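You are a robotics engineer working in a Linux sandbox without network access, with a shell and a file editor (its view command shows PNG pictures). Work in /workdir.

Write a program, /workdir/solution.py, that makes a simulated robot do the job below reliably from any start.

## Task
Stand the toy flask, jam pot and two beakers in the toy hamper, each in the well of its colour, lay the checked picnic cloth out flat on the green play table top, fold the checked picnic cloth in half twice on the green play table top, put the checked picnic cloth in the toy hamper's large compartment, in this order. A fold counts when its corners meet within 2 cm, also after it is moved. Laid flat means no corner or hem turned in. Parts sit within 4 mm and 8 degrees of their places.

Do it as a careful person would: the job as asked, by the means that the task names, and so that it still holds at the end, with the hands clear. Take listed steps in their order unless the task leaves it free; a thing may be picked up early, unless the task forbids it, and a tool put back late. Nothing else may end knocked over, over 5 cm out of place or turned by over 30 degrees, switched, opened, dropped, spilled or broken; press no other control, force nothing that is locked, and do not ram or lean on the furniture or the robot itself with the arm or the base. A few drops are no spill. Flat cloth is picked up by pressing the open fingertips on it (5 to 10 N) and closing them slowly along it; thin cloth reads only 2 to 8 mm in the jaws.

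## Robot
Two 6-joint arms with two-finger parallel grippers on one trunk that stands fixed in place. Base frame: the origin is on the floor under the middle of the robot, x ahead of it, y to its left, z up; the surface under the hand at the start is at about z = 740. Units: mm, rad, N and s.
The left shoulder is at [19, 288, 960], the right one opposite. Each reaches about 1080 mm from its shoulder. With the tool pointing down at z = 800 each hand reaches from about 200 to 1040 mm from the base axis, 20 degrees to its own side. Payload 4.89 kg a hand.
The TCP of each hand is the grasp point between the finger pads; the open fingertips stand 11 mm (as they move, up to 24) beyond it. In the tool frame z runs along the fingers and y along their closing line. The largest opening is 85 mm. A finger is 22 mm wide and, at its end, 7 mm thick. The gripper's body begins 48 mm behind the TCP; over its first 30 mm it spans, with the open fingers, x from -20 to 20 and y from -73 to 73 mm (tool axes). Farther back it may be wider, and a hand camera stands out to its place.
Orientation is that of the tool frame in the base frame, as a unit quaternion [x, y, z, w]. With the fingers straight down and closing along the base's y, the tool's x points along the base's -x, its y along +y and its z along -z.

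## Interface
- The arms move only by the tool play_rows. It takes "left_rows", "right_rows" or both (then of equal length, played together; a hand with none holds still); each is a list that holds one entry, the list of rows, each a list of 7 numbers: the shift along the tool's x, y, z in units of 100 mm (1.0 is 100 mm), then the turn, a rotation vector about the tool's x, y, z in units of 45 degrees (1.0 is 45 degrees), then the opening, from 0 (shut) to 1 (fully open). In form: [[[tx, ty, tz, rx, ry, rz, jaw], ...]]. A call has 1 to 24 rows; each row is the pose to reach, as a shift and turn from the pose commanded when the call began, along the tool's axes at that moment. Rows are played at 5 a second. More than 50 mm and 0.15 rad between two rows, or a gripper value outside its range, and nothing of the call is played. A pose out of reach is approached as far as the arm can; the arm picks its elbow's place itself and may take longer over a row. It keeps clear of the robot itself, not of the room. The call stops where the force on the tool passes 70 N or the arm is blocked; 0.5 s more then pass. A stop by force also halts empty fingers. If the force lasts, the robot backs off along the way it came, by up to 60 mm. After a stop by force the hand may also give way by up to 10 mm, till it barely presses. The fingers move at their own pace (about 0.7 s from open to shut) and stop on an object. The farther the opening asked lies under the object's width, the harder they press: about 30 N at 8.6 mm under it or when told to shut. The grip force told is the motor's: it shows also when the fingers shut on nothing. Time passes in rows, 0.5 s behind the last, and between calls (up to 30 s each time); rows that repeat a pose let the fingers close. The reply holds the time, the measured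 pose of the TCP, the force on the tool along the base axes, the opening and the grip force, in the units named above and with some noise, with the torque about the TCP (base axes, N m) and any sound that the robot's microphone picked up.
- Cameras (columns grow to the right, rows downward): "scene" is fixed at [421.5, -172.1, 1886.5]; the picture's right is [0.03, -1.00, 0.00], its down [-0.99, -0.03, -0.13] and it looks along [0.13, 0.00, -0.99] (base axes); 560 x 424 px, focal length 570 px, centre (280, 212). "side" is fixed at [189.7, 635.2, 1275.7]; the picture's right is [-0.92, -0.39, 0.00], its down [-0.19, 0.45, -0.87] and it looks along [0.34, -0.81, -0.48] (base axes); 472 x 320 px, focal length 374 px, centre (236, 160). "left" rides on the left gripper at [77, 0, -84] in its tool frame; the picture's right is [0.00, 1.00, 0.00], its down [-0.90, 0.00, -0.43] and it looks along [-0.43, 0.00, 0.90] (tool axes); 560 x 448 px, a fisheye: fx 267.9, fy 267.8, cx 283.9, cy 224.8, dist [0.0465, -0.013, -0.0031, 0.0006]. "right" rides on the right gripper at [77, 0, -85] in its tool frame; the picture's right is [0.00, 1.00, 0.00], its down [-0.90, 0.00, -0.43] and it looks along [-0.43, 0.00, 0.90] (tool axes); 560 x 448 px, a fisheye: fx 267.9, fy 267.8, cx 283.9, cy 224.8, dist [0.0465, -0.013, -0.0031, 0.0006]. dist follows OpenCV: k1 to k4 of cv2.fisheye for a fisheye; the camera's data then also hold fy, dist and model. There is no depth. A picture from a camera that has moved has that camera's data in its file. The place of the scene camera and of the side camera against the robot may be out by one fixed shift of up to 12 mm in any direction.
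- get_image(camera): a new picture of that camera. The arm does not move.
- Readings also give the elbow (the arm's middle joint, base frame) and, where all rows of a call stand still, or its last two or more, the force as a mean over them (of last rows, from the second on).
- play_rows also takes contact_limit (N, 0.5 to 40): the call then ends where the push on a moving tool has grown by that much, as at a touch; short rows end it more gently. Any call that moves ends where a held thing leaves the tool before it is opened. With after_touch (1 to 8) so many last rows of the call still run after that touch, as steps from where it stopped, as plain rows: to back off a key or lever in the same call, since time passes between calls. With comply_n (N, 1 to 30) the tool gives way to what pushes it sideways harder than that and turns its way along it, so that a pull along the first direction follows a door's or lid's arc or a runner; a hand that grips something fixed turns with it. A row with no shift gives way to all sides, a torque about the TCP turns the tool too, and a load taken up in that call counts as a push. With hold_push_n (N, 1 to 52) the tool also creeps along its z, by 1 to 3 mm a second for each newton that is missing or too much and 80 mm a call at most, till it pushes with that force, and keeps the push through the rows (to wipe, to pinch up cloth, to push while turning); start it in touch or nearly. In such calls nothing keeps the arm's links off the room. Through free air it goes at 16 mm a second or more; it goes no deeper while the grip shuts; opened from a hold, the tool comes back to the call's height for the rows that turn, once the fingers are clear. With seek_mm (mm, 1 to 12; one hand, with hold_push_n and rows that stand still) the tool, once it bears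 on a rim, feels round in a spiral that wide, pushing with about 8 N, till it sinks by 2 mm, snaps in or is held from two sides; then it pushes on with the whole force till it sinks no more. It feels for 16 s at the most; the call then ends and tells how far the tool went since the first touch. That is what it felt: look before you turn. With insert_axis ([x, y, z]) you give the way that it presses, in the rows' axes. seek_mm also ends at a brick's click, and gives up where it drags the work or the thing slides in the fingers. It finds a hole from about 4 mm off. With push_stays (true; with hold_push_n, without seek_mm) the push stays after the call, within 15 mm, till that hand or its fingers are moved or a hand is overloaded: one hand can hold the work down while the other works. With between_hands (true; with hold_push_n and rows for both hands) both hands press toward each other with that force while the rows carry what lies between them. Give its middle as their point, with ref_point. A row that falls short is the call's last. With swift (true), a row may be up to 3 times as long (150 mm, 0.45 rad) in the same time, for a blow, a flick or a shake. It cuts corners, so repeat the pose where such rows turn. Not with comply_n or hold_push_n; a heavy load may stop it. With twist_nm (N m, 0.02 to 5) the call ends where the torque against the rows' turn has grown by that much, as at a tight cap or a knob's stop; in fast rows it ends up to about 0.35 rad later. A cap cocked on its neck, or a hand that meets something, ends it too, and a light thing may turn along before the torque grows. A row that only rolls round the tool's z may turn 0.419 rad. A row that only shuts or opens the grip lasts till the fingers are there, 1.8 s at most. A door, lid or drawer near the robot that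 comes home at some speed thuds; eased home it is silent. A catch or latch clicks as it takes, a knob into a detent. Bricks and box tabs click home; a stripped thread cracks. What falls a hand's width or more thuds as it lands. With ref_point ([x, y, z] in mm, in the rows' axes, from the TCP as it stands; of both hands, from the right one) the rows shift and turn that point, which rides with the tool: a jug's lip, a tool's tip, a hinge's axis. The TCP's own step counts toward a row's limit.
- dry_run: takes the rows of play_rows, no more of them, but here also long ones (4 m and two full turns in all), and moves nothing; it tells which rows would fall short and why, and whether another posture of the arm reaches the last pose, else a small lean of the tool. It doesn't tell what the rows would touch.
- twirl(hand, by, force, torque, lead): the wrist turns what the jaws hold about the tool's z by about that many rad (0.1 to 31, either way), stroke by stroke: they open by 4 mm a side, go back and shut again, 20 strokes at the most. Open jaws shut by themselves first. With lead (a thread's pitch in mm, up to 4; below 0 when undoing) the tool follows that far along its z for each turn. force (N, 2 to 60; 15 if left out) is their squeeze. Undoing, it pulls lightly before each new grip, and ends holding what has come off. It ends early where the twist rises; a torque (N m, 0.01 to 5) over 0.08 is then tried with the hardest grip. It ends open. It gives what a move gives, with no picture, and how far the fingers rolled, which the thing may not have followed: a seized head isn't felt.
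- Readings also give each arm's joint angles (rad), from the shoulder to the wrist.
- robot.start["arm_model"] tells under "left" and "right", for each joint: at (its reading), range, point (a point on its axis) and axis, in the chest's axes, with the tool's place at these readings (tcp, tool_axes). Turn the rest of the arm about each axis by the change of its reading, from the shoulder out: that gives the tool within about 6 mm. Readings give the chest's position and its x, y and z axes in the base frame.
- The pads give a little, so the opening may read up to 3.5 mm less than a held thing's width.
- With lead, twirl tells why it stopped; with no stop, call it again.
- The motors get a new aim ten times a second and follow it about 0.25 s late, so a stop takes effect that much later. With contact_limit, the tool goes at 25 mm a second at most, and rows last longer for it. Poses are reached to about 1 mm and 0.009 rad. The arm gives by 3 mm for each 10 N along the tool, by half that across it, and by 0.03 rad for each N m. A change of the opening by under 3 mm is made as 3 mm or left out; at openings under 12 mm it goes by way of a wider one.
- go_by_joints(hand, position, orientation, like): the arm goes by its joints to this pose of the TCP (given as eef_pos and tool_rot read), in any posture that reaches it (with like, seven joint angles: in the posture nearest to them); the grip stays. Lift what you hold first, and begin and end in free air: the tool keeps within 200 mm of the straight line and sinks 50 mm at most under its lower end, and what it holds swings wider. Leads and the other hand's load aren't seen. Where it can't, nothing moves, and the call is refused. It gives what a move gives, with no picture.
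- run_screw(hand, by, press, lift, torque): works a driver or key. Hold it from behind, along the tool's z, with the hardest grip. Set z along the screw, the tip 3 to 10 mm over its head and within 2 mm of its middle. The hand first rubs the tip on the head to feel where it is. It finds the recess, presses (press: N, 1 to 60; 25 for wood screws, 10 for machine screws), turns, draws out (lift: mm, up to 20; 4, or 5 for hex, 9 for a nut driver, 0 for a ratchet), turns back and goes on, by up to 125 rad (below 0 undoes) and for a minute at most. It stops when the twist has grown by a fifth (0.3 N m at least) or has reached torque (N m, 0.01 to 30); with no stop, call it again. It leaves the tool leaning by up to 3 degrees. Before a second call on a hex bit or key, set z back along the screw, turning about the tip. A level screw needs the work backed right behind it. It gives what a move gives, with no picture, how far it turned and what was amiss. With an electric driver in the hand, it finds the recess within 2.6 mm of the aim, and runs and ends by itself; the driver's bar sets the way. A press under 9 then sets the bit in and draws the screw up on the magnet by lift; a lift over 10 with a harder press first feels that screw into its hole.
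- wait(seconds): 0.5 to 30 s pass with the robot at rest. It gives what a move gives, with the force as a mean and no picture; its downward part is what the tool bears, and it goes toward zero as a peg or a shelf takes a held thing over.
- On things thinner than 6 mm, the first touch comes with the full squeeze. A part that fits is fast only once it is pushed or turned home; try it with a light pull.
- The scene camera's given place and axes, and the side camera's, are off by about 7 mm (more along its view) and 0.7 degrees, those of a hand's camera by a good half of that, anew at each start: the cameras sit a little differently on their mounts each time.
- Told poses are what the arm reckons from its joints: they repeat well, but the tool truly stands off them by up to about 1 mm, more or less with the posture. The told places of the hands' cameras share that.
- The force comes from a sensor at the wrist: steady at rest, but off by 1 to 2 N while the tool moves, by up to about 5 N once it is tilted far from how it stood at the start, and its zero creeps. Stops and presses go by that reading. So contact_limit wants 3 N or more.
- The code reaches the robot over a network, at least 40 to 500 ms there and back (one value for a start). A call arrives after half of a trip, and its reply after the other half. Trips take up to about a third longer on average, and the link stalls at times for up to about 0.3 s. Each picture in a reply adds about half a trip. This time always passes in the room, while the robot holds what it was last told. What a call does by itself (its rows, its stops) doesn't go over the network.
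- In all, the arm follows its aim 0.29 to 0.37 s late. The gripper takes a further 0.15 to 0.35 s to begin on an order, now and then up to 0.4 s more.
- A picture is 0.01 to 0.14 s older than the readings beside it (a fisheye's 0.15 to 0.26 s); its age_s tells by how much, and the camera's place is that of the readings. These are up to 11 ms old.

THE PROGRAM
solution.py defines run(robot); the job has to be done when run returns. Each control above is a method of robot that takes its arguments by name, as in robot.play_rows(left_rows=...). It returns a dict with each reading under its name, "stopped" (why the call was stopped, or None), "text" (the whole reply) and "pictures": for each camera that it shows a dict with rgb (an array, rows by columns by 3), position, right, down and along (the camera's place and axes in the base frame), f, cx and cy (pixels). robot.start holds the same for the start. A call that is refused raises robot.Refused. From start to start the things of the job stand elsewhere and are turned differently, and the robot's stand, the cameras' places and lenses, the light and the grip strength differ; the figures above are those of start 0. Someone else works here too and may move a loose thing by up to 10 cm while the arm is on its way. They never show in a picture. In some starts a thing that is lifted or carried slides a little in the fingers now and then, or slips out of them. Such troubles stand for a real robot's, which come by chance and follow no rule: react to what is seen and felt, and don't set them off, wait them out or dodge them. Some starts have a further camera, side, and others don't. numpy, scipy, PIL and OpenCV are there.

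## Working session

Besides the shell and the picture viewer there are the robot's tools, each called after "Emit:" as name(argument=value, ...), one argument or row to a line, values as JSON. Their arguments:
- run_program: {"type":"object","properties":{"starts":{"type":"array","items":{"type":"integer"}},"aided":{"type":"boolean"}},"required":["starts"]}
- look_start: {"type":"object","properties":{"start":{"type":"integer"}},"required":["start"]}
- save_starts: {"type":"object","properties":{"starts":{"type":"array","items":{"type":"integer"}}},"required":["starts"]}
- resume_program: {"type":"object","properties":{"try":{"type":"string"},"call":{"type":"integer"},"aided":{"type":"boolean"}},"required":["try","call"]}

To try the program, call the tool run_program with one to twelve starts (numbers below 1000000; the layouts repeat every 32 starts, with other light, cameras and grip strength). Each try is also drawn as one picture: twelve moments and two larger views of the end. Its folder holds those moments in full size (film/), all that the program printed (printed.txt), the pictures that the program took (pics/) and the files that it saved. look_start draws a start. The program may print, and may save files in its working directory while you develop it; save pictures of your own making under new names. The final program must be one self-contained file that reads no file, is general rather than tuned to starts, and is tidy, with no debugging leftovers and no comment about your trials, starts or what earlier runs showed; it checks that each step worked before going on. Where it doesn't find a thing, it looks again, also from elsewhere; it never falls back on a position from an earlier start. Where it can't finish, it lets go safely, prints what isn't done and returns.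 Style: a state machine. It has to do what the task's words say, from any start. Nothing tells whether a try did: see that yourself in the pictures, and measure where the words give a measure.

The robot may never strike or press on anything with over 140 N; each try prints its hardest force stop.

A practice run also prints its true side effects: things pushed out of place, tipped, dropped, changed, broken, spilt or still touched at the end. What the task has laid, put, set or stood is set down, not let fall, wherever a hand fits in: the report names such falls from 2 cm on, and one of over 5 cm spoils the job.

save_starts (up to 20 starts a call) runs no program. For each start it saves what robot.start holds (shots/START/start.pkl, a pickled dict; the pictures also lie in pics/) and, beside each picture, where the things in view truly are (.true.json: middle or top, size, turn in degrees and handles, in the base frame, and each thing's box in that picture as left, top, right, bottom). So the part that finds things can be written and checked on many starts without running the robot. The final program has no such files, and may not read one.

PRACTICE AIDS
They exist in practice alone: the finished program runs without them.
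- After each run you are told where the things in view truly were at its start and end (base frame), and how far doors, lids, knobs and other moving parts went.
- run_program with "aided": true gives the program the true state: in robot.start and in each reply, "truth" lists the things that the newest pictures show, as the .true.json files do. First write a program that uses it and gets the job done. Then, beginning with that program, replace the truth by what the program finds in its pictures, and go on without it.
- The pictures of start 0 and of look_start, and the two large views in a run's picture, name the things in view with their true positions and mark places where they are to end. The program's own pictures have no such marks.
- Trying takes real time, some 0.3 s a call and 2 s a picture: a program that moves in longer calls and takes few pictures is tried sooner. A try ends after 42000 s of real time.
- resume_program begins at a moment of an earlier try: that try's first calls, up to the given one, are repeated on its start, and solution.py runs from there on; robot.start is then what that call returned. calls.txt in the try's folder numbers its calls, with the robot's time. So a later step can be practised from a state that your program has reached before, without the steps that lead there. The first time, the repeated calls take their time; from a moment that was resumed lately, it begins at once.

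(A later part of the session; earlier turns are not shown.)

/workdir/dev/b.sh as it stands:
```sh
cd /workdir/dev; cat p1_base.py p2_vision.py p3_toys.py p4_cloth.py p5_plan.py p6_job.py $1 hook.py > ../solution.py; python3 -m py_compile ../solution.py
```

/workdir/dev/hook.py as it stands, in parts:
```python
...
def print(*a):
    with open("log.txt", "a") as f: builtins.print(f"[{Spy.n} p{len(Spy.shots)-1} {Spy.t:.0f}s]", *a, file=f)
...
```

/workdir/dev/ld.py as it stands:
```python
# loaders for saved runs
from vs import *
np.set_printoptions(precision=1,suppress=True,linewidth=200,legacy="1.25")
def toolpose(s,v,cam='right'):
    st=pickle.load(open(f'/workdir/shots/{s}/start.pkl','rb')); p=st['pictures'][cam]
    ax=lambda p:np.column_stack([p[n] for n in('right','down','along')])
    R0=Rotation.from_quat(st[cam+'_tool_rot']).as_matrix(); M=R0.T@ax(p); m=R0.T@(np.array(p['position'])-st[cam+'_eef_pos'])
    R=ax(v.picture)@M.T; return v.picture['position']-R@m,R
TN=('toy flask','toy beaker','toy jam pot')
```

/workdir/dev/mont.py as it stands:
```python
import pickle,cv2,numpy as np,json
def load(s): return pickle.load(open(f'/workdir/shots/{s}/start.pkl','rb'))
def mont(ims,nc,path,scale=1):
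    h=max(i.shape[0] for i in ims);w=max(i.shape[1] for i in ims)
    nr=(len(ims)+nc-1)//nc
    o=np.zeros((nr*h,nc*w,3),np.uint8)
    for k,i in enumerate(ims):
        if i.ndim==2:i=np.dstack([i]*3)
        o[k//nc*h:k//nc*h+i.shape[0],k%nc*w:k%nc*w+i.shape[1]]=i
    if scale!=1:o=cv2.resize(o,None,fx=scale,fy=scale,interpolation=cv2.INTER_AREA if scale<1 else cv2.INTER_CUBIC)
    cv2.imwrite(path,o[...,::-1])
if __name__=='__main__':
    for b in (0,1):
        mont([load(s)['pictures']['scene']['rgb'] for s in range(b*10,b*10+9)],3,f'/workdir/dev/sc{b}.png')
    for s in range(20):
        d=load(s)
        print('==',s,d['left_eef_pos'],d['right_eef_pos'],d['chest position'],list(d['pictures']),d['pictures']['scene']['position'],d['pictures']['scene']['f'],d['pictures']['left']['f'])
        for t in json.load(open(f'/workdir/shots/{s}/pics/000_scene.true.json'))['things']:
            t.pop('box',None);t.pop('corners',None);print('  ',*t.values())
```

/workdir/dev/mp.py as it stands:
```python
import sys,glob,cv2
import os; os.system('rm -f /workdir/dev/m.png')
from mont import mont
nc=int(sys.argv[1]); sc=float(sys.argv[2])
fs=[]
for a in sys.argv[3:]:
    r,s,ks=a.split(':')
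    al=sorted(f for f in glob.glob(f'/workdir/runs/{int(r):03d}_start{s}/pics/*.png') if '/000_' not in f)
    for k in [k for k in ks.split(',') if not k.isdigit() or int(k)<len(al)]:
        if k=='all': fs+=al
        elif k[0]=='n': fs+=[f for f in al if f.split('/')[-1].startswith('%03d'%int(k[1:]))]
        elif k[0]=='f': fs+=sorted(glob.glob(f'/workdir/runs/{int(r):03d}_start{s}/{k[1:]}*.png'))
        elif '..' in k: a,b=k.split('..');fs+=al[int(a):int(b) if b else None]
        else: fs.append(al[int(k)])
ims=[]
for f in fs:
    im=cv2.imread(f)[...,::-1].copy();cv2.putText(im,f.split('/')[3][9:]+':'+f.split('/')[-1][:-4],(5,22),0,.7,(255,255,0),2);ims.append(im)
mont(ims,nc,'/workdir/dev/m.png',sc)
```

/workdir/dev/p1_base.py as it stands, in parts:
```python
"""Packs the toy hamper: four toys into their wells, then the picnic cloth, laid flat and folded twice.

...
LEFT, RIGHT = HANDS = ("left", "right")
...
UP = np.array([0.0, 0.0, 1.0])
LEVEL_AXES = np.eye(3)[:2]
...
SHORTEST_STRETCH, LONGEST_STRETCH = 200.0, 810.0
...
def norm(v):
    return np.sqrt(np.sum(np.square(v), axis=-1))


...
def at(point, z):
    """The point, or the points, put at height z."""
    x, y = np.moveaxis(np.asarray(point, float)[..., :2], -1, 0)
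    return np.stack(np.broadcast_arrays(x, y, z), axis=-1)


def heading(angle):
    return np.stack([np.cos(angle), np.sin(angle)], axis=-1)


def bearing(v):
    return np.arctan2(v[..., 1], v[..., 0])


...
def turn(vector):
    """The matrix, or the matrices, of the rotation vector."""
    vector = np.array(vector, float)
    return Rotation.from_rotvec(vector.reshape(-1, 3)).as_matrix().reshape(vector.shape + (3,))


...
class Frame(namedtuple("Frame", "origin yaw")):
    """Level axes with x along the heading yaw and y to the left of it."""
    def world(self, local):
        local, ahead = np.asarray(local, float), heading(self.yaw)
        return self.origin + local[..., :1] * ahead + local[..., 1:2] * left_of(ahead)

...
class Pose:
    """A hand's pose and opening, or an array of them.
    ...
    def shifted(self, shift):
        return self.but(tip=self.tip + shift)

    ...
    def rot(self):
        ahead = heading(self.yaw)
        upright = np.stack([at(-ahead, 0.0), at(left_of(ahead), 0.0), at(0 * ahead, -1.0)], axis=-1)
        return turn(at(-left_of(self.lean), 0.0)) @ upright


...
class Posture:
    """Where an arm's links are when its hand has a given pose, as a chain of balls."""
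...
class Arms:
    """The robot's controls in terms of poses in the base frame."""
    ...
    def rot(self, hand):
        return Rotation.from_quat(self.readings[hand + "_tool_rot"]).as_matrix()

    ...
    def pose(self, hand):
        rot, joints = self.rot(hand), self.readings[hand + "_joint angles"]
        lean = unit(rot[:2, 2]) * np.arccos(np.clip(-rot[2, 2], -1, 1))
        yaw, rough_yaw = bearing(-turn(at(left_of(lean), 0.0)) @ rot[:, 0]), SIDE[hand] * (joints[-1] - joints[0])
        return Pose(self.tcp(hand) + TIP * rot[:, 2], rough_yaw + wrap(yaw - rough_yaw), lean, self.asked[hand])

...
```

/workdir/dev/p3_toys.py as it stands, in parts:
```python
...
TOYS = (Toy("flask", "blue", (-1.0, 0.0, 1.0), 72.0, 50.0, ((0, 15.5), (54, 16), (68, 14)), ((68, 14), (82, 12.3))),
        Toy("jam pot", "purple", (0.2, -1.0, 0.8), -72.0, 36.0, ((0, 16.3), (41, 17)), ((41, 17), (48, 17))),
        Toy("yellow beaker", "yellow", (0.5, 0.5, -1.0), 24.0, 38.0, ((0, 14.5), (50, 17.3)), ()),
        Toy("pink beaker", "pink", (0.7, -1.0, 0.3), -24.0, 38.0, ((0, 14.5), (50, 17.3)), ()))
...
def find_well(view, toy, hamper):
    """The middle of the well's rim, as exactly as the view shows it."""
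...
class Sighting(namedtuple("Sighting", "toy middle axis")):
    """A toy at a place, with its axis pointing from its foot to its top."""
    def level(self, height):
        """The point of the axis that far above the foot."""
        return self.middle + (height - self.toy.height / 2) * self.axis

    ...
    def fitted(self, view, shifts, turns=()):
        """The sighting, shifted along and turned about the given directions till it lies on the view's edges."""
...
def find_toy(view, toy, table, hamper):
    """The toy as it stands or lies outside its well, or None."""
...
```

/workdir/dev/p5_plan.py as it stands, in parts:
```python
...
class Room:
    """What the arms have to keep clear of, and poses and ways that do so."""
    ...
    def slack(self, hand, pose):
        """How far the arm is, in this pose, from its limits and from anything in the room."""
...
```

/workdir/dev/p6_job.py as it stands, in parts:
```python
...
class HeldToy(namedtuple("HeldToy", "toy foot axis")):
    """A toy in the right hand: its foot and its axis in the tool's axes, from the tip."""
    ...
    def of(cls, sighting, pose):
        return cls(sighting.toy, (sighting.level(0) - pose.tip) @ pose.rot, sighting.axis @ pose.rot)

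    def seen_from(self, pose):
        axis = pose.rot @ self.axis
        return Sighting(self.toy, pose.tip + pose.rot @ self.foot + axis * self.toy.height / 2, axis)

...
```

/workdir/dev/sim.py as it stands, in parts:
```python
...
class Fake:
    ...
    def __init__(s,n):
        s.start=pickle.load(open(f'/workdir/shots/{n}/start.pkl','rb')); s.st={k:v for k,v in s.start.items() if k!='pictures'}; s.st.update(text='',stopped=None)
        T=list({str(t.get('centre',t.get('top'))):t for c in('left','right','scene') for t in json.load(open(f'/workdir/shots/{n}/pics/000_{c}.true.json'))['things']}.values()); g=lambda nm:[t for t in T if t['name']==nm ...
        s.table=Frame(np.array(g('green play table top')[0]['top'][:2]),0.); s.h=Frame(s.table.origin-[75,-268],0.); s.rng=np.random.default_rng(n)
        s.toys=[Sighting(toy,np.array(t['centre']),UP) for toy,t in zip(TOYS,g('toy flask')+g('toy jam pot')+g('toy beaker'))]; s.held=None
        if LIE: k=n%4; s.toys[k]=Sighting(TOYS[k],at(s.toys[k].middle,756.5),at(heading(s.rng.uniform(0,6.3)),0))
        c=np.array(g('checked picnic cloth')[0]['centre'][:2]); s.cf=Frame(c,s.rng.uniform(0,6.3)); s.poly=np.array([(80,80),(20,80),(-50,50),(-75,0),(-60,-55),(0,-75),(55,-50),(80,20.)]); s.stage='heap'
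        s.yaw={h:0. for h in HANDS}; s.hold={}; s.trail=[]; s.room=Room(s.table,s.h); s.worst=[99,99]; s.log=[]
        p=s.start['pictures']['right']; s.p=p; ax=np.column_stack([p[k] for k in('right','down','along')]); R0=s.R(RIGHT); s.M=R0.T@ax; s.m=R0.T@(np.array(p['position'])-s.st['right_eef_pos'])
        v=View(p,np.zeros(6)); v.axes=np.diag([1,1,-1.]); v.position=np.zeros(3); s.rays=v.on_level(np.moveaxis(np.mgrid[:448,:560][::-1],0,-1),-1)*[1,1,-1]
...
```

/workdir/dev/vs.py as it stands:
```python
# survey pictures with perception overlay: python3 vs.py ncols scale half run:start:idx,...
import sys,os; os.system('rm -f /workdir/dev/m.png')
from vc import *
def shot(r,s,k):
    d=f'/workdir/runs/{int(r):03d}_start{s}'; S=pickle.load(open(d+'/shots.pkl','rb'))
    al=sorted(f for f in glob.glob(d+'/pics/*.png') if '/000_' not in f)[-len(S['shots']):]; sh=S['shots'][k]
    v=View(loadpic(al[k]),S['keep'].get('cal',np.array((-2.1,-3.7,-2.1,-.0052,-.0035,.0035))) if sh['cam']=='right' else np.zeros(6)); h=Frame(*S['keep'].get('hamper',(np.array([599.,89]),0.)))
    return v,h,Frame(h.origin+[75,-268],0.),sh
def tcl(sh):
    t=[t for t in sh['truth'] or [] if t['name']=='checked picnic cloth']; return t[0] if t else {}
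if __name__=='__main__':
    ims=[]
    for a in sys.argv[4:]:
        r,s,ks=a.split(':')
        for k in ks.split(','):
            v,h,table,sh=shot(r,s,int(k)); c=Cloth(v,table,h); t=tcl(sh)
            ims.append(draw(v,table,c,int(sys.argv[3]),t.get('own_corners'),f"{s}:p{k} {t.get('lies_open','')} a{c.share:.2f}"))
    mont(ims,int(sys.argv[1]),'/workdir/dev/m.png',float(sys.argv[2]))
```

View /workdir/dev/m.png

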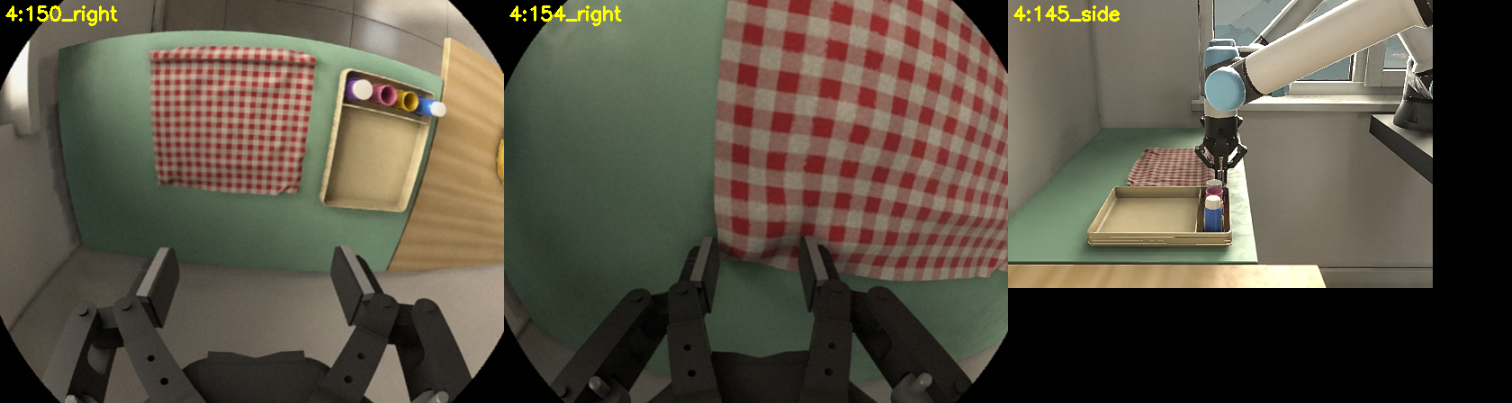

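```bash
cd /workdir/dev && cat > a9.py <<'E'
from ld import *
rng=np.random.default_rng(0)
for n in (0,4,5,30):
  st=pickle.load(open(f'/workdir/shots/{n}/start.pkl','rb'))
  for h in HANDS:
    m=st['arm_model'][h]; E=[]
    for _ in range(300):
        q=np.array([rng.uniform(-.3,1),rng.uniform(.6,1.4),0,rng.uniform(.03,.6),0,1.57+rng.uniform(-.6,.6),rng.uniform(-2,2)]); q[4]=q[1]+q[3]+rng.uniform(0,1.)
        p=np.array(m['tcp'],float); R=np.array(m['tool_axes'],float).T
        for i in range(6,-1,-1):
            T=turn(np.array(m['axis'][i])*(q[i]-m['at'][i])); p=T@(p-m['point'][i])+m['point'][i]; R=T@R
        A=Arms.__new__(Arms); A.readings={h+'_tool_rot':Rotation.from_matrix(R).as_quat(),h+'_eef_pos':p+st['chest position'],h+'_joint angles':q}; A.asked={h:0}
        true=np.sqrt(425**2+392**2+2*425*392*np.cos(q[3])); E.append(LONGEST_STRETCH-Posture(h,A.pose(h)).slack-true)
    print(n,h,st['chest position'],np.percentile(E,[0,5,50,95,100]))
E
python3 a9.py; grep -h -B3 -A1 "joint 3 at" ../runs/014_start{5,30}/log.txt | cut -c1-260
```

```text
0 left [-0.1, 0.1, 960.1] [-0.2 -0.2 -0.1  0.   0.1]
0 right [-0.1, 0.1, 960.1] [-0.2 -0.1  0.   0.1  0.1]
4 left [0.2, 0.0, 960.1] [0.1 0.1 0.2 0.2 0.2]
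4 right [0.2, 0.0, 960.1] [-0.   0.   0.1  0.2  0.2]
5 left [-0.2, -0.0, 960.0] [-0.2 -0.2 -0.1  0.   0.1]
5 right [-0.2, -0.0, 960.0] [-0.3 -0.3 -0.2 -0.1 -0.1]
30 left [-0.0, 0.1, 960.0] [-0.2 -0.2 -0.1  0.   0. ]
30 right [-0.0, 0.1, 960.0] [-0.  -0.   0.1  0.2  0.2]
[147 p42 392s] SEE 698,-337,0 627,-176,1 686,-347,1 742,-475,1 open 0.47 top 35 share 0.50 True [348. 162. 348. 162.] unev 86.6
[147 p42 392s] CHOSE [('-', 97, 0.5), ('-', 121, 0.0)] d 295 merit 0.7 cost 1.6 swing -0.2 lead -180 out [-1, -10] of [(1, 0.2), ('-', 0.5)]
[149 p42 408s] pinched [('r', 2.1, 1.3, 0.0, 0.1), ('l', 2.1, 1.7, 0.0, 0.1)]
[152 p42 415s]   ! ['left hand out of reach, approached as far as the arm can: row 4 (row 4: joint 3 at its end (1 is at the should']
[152 p42 415s] While trying to lay the cloth out flat: the left hand fell short of its pose
[154 p42 419s]   ! ['left hand out of reach, approached as far as the arm can: row 1 (row 1: joint 3 at its end (1 is at the should']
[154 p42 419s] While letting go: the left hand fell short of its pose
[156 p42 423s]   ! ['left hand out of reach, approached as far as the arm can: row 1 (row 1: joint 3 at its end (1 is at the should']
[156 p42 423s] While letting go: the left hand fell short of its pose
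[156 p42 423s] == LAY_FLAT
[157 p42 424s]   ! ['left hand out of reach, approached as far as the arm can: row 1 (row 1: joint 3 at its end (1 is at the should']
[157 p42 424s] While trying to lay the cloth out flat: the left hand fell short of its pose
[158 p42 426s]   ! ['left hand out of reach, approached as far as the arm can: row 1 (row 1: joint 3 at its end (1 is at the should']
[158 p42 426s] While letting go: the left hand fell short of its pose
[159 p42 428s]   ! ['left hand out of reach, approached as far as the arm can: row 1 (row 1: joint 3 at its end (1 is at the should']
[159 p42 428s] While letting go: the left hand fell short of its pose
--
[77 p27 136s] SEE 659,-428,1 445,-330,1 477,-263,18 680,-204,1 open 0.54 top 43 share 0.58 True [218. 257. 215. 205.] unev 13.9
[77 p27 136s] CHOSE [(0, 86, 1.0), ('-', 97, 0.6)] d 322 merit 1.8 cost 0.8 swing -0.7 lead -180 out [35, -20] of [(0, 1.0), (1, 0.0), ('-', 0.6)]
[79 p27 155s] pinched [('r', 2.0, 1.8, 0.0, 0.1), ('l', 6.4, 1.8, 0.0, 0.1)]
[82 p27 163s]   ! ['left hand out of reach, approached as far as the arm can: row 9 (row 9: joint 3 at its end (1 is at the should']
[82 p27 163s] While trying to lay the cloth out flat: the left hand fell short of its pose
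```

```bash
cd /workdir/dev && for s in 2 8 30 1; do echo "-- $s"; grep -E "cal |p(10|12|13) " ../runs/014_start$s/log.txt | grep -v == | cut -c1-150; done; echo; for s in 0 1 2 3 4 5 8 9 12 20 24 30; do grep -E "slid|set " ../runs/014_start$s/log.txt | sed -E 's/^\[[^]]*\] //; s/(flask|jam pot|yellow beaker|pink beaker) //; s/ +/ /g; s/\[ /[/g' | tr '\n' ' ' | cut -c1-230; echo; done; grep -B3 "not between" ../runs/014_start24/log.txt
```

```text
-- 2
[6 p2 14s] cal 12 [ 1.5  1.2 -4. ] [ 0.   0.3 -0.1] [499.6  82.5] 0.08 rms 0.12
[24 p10 45s] take jam pot lean 0.0 [ 0.4 -0.2  0. ] 0.93
[28 p12 50s] hamper [[-0.7, 0.6], [-0.4, 0.8]]
[28 p12 50s] slid [-0.6 -0.3  2. ] 0.0
[30 p12 54s] set jam pot [ 0.7  0.  13.9]
[31 p12 56s] rim [124.8  66.9] [0.5, -0.3, 0.5]
[33 p12 59s] set jam pot [0.5 0.8 1.3]
[35 p13 61s] in well jam pot 0.8 0.91
-- 8
[6 p2 13s] cal 12 [ 0.5 -2.3  2.8] [-0.2 -0.1  0.1] [601.8  83.1] 0.06 rms 0.12
[24 p10 41s] take jam pot lean 0.0 [-0.2  0.2  0. ] 0.93
[28 p12 46s] hamper [[-0.5, 0.5]]
[28 p12 46s] slid [-0.6 -0.1  0.2] 0.0
[30 p12 50s] set jam pot [ 0.3  0.5 12.5]
[31 p12 52s] rim [-148.5 -184.1] [-0.3, 0.1, 0.2]
[33 p12 55s] set jam pot [-0.4 -0.3 12.6]
[34 p12 56s] rim [-30.9  39.1] [-0.7, -0.1, 0.1]
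[36 p12 59s] set jam pot [-0.   0.5 12.9]
[37 p12 61s] rim [-219.8  136.6] [0.1, -0.3, 0.5]
[39 p12 64s] set jam pot [ 0.8  0.2 14.7]
[40 p12 66s] rim [-137.6   38.8] [-0.3, -0.2, 0.3]
[42 p12 68s] set jam pot [-0.1  0.1 13.8]
[43 p12 70s] rim [ 72.6 136.5] [-0.6, -0.3, -0.2]
[45 p12 74s] set jam pot [0.8 0.2 0. ]
[47 p13 76s] in well jam pot 4.9 0.91
-- 30
[6 p2 12s] cal 12 [-4.4  2.9 -5.6] [ 0.   0.6 -0.3] [599.7 -17.4] -0.13 rms 0.15
[24 p10 40s] take jam pot lean 0.0 [0.2 0.  0. ] 0.9
[28 p12 45s] hamper [[-0.3, 0.7]]
[28 p12 45s] slid [ 0.7  0.5 -0.6] 0.0
[30 p12 49s] set jam pot [ 0.1  0.1 11.9]
[31 p12 51s] rim [  66.6 -138.6] [-0.3, 0.1, 0.3]
[33 p12 54s] set jam pot [ 0.5 -0.4 -0.2]
[35 p13 56s] in well jam pot 0.6 0.9
-- 1
[6 p2 16s] cal 12 [ 0.7  2.9 -1.9] [-0.1 -0.1  0. ] [750.2  31.9] -0.2 rms 0.11
[30 p10 64s] take jam pot lean 0.0 [0.2 0.3 0. ] 0.93
[34 p12 70s] hamper [[-1.2, 2.5], [-0.6, 2.9]]
[34 p12 70s] slid [-0.2 -0.5  0.5] 0.0
[36 p12 75s] set jam pot [ 0.3 -0.4  0.2]
[38 p13 78s] in well jam pot 0.7 0.9

slid [-1.8 -0.2 0.4] 1.0 set [0.2 0.8 -0.2] slid [-1.3 0.5 0.7] 0.0 set [0.9 0.8 -0.1] slid [-0.9 -0.4 2.1] -2.0 set [-0.1 0.4 0. ] slid [-0.7 0. 2. ] -3.0 set [0.1 0.2 -0.1] 

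slid [-1.9 0. -0.5] 1.0 set [0. 0. 12.3] set [0.8 0.2 12.7] set [0. -0.5 -0.4] slid [-0.2 -0.5 0.5] 0.0 set [0.3 -0.4 0.2] slid [0. -0.4 -0.1] -2.0 set [0.6 -0. -4.4] 

slid [-0.9 -0.1 0.2] 0.0 set [0.6 -0.5 0.1] slid [-0.6 -0.3 2. ] 0.0 set [0.7 0. 13.9] set [0.5 0.8 1.3] slid [0.4 0.1 1. ] -2.0 set [0.5 0.5 -0.6] slid [-0.2 0.1 1.2] -3.0 set [0.4 0.2 -0.2] 

slid [-0.6 -0.5 -0.1] 0.0 set [-0.2 0.3 -0.2] slid [-0.4 -0.3 0.1] 0.0 set [0.2 -0.2 -0.3] slid [-0. 0.1 0.1] -1.0 set [0.9 0.4 -0.4] slid [0. -0. 0.5] -2.0 set [-0.4 0.2 -0. ] 

slid [-1.2 -0.1 -0.4] 0.0 set [-0. -0.3 -0.2] slid [-0.7 0. 0.1] 0.0 set [0.4 0.6 0. ] slid [0.2 -0.3 0.9] -2.0 set [-0.3 0.4 -0.8] slid [1.1 -0.1 -0.9] -4.0 set [0.2 0.6 -0.4] 

slid [-2.2 -0.1 0.2] 1.0 set [0.2 -0.4 -0.5] slid [-0.9 0.3 0. ] 0.0 set [0.7 0.1 -0.6] slid [-0.1 0.4 1.8] -2.0 set [0.1 -0.2 -0.2] slid [0. 0.2 1.9] -3.0 set [0.7 0.1 0. ] 

slid [-0.9 -0.6 0.2] 1.0 set [0.2 0.9 -0.2] slid [-0.6 -0.1 0.2] 0.0 set [0.3 0.5 12.5] set [-0.4 -0.3 12.6] set [-0. 0.5 12.9] set [0.8 0.2 14.7] set [-0.1 0.1 13.8] set [0.8 0.2 0. ] slid [-0.3 0.1 0.4] -1.0 set [0.1 -0. 0.1] sl

slid [-1.6 0. 1. ] 0.0 set [0.3 0.3 -0.1] slid [-0.4 0.2 0.8] 0.0 set [0.3 -0.1 -0.4] slid [-0.6 0.3 2.2] -3.0 set [0.1 -0.5 -0.3] slid [-1.2 -0.1 2.1] -2.0 set [0.4 -0.2 -0.2] 

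slid [-0.7 -0.2 0. ] 0.0 set [0.2 -0.7 0.1] slid [-0.4 -0.1 -0. ] 0.0 set [-0.1 0.2 -0.2] slid [0.1 -0.2 0.4] -2.0 set [0.2 0.8 -0.2] slid [0.4 -0.1 0.6] -2.0 set [-0.1 0.1 -0.1] 

slid [-0.6 -0.1 0.2] 0.0 set [-0.3 -0.1 0.4] slid [-1.5 0.8 0.9] 1.0 set [0.2 0.1 -0.2] slid [0.4 0.3 1. ] -2.0 set [0.4 0.5 -0.4] slid [-0.3 -0.5 -3.7] -2.0 set [0.4 0.4 -1.4] 

slid [-1.8 -0.4 0.4] 0.0 set [0.3 0.2 -0.5] slid [-0.8 0.6 1.3] 0.0 set [0.6 0.4 0.4] slid [-0.1 0.4 1.5] -3.0 set [0.2 0.5 0.3] slid [-0.4 -0.1 1.5] -3.0 set [0.7 0.9 -0.4] 

slid [-0.3 -0.1 -0.5] 0.0 set [-0. -0.4 -0.1] slid [0.7 0.5 -0.6] 0.0 set [0.1 0.1 11.9] set [0.5 -0.4 -0.2] slid [-0.1 -0.1 0.7] -2.0 set [0.6 0.2 -0.1] slid [-0. 0.2 0. ] -2.0 set [0.6 0.2 -0. ] 

[32 p13 53s] in well jam pot 0.3 0.91
[32 p13 53s] == STAND_TOYS
[36 p15 59s] take yellow beaker lean 0.0 [0. 0. 0.] 0.0
[36 p15 59s] While trying to stand the toys in their wells: the yellow beaker is not between the jaws
```

```bash
cd /workdir/dev && python3 mp.py 3 0.9 14:8:11,12 14:2:12 14:30:12 14:1:23 14:0:17
```

```text
(no output)
```

View /workdir/dev/m.png

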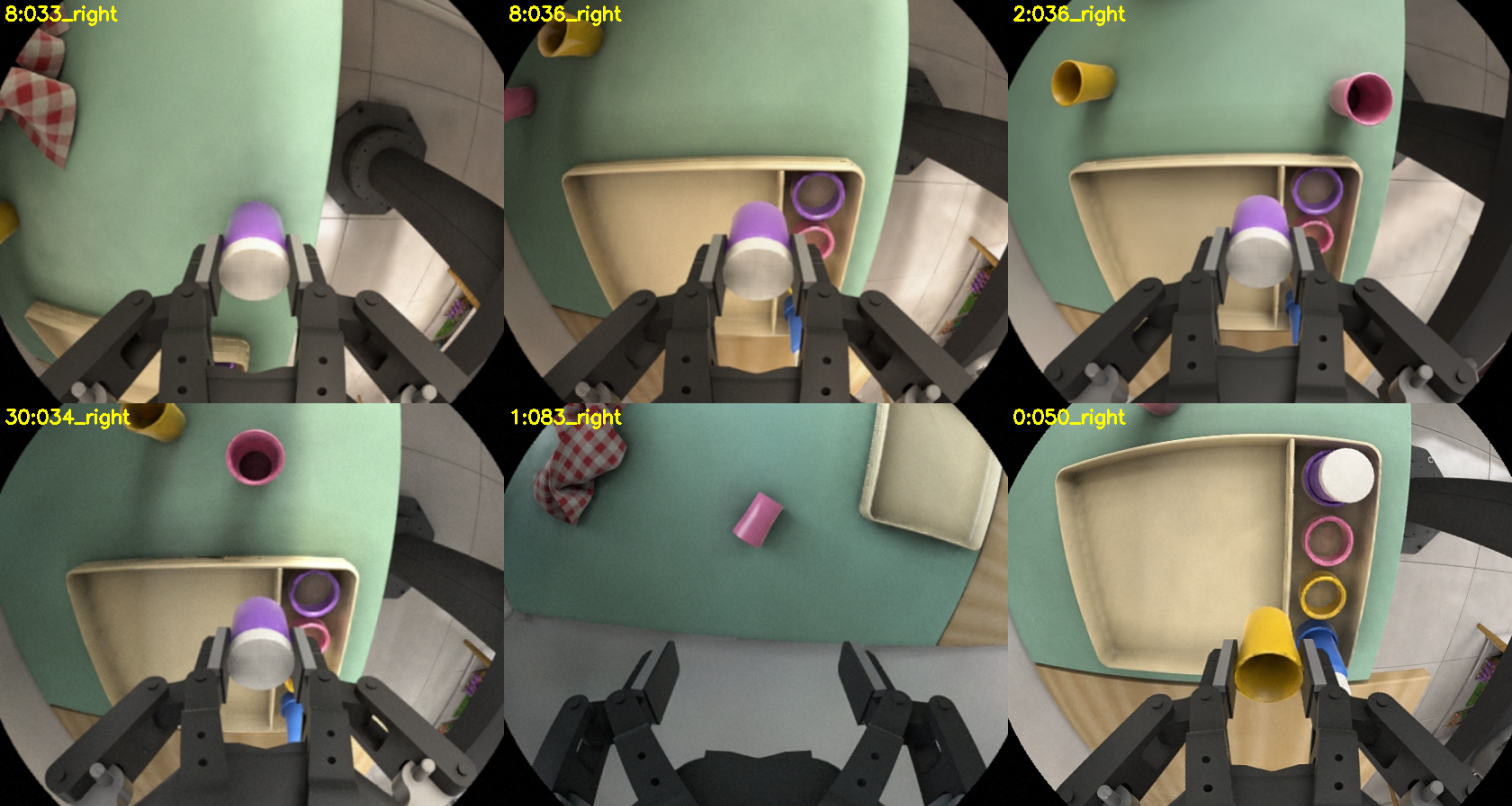

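```bash
cd /workdir/dev && cat > a10.py <<'E'
from ld import *
import re
exec(open('p5_plan.py').read()+open('p6_job.py').read())
R={t.name:[] for t in TOYS}
def pose(s,v):
    p,r=toolpose(s,v); A=Arms.__new__(Arms); A.readings={'right_tool_rot':Rotation.from_matrix(r).as_quat(),'right_eef_pos':p,'right_joint angles':[0,0]}; A.asked={RIGHT:0}; return A.pose(RIGHT)
for s in (0,1,2,3,4,5,8,9,12,20,24,30):
    ks=[int(re.search(r' p(\d+) ',l)[1]) for l in open(f'/workdir/runs/014_start{s}/log.txt') if 'slid' in l]
    for toy,k in zip(TOYS,ks):
        v0,h,table,sh0=shot(14,s,k-1); v,_,_,sh=shot(14,s,k); p0,p=pose(s,v0),pose(s,v)
        held=HeldToy.of(Sighting(toy,at(p0.tip,740+toy.height/2),UP).fitted(v0,LEVEL_AXES),p0)
        a=held.seen_from(p); b=a.fitted(v,LEVEL_AXES)
        tt=min((np.array(t['centre']) for t in sh['truth'] if t['name'] in TN),key=lambda c:norm(c-a.middle))
        th=[t for t in sh['truth'] if t['name']=='toy hamper'][0]; th=Frame(np.array(th['centre'][:2]),np.radians(th['yaw']+90))
        W=[find_well(v,t,h) for t in TOYS]; W=[w[:2]-th.world(t.well) for w,t in zip(W,TOYS) if w is not None and TOYS.index(t)>=TOYS.index(toy)]
        w=np.median(W,0); R[toy.name].append([*((a.middle-tt)[:2]-w),*((b.middle-tt)[:2]-w),*((p.tip-tt)[:2]-w),(a.middle-tt)[2]])
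for n,r in R.items(): print(n,np.mean(r,0),np.std(r,0))
# lying beaker
v,h,table,sh=shot(14,1,23); sg=find_toy(v,TOYS[3],table,h); print(sg.middle,sg.axis)
room=Room(table,h); room.stood=list(TOYS[:3])
for yaw in bearing(sg.axis)+np.array([0,np.pi,-np.pi]):
    lean=np.arange(-1.1,1.11,.1); g=Pose(sg.level(38),yaw,lean[:,None]*heading(yaw),52); g=g.shifted(6*g.rot[...,2]); print(round(yaw,1),room.slack(RIGHT,g).round(),room.slack(RIGHT,g.shifted(70*UP)).round())
E
python3 a10.py
```

```text
flask [ 0.3 -0.6  0.3 -0.5  0.3 -0.3 -0.1] [0.5 0.4 0.5 0.4 0.6 0.7 0.2]
jam pot [ 0.4 -0.9  0.4 -1.1  0.4 -1.  -0. ] [0.3 0.5 0.4 0.6 0.5 0.9 0.5]
yellow beaker [ 0.2  0.4  0.2  0.4  0.2  0.  -0.2] [0.5 0.5 0.5 0.7 0.7 0.8 0.6]
pink beaker [ 0.1  0.1  0.   0.4  0.1  0.1 -0.7] [0.5 0.8 0.6 1.1 0.5 1.9 1.6]
[ 897.8 -179.6  756.8] [ 0.9 -0.4  0. ]
-0.4 [-199. -179. -159. -138. -116.  -94.  -72.  -50.  -27.   -5.   16.   37.   51.   50.   48.   47.   44.   34.   21.    9.   -4.  -17.  -30.] [-202. -183. -164. -144. -123. -102.  -80.  -58.  -36.  -14.    7.   29.   49.   69.   87.  104.  103.   93.   82.   71.   62.   53.   32.]
2.7 [ -12.    8.   26.   29.   32.   34.   35.   35.   35.   35.   34.   32.   16.   -5.  -27.  -50.  -72.  -94. -116. -138. -159. -179. -199.] [  15.   21.   26.   29.   32.   34.   35.   35.   35.   35.   34.   29.    7.  -14.  -36.  -58.  -80. -102. -123. -144. -164. -183. -202.]
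-3.6 [ -64.  -69.  -74.  -78.  -80.  -82.  -83.  -84.  -84.  -83.  -82.  -81.  -79.  -77.  -74.  -72.  -72.  -94. -116. -138. -159. -179. -199.] [ -64.  -69.  -74.  -78.  -80.  -82.  -83.  -84.  -84.  -83.  -82.  -81.  -79.  -77.  -74.  -72.  -80. -102. -123. -144. -164. -183. -202.]
```

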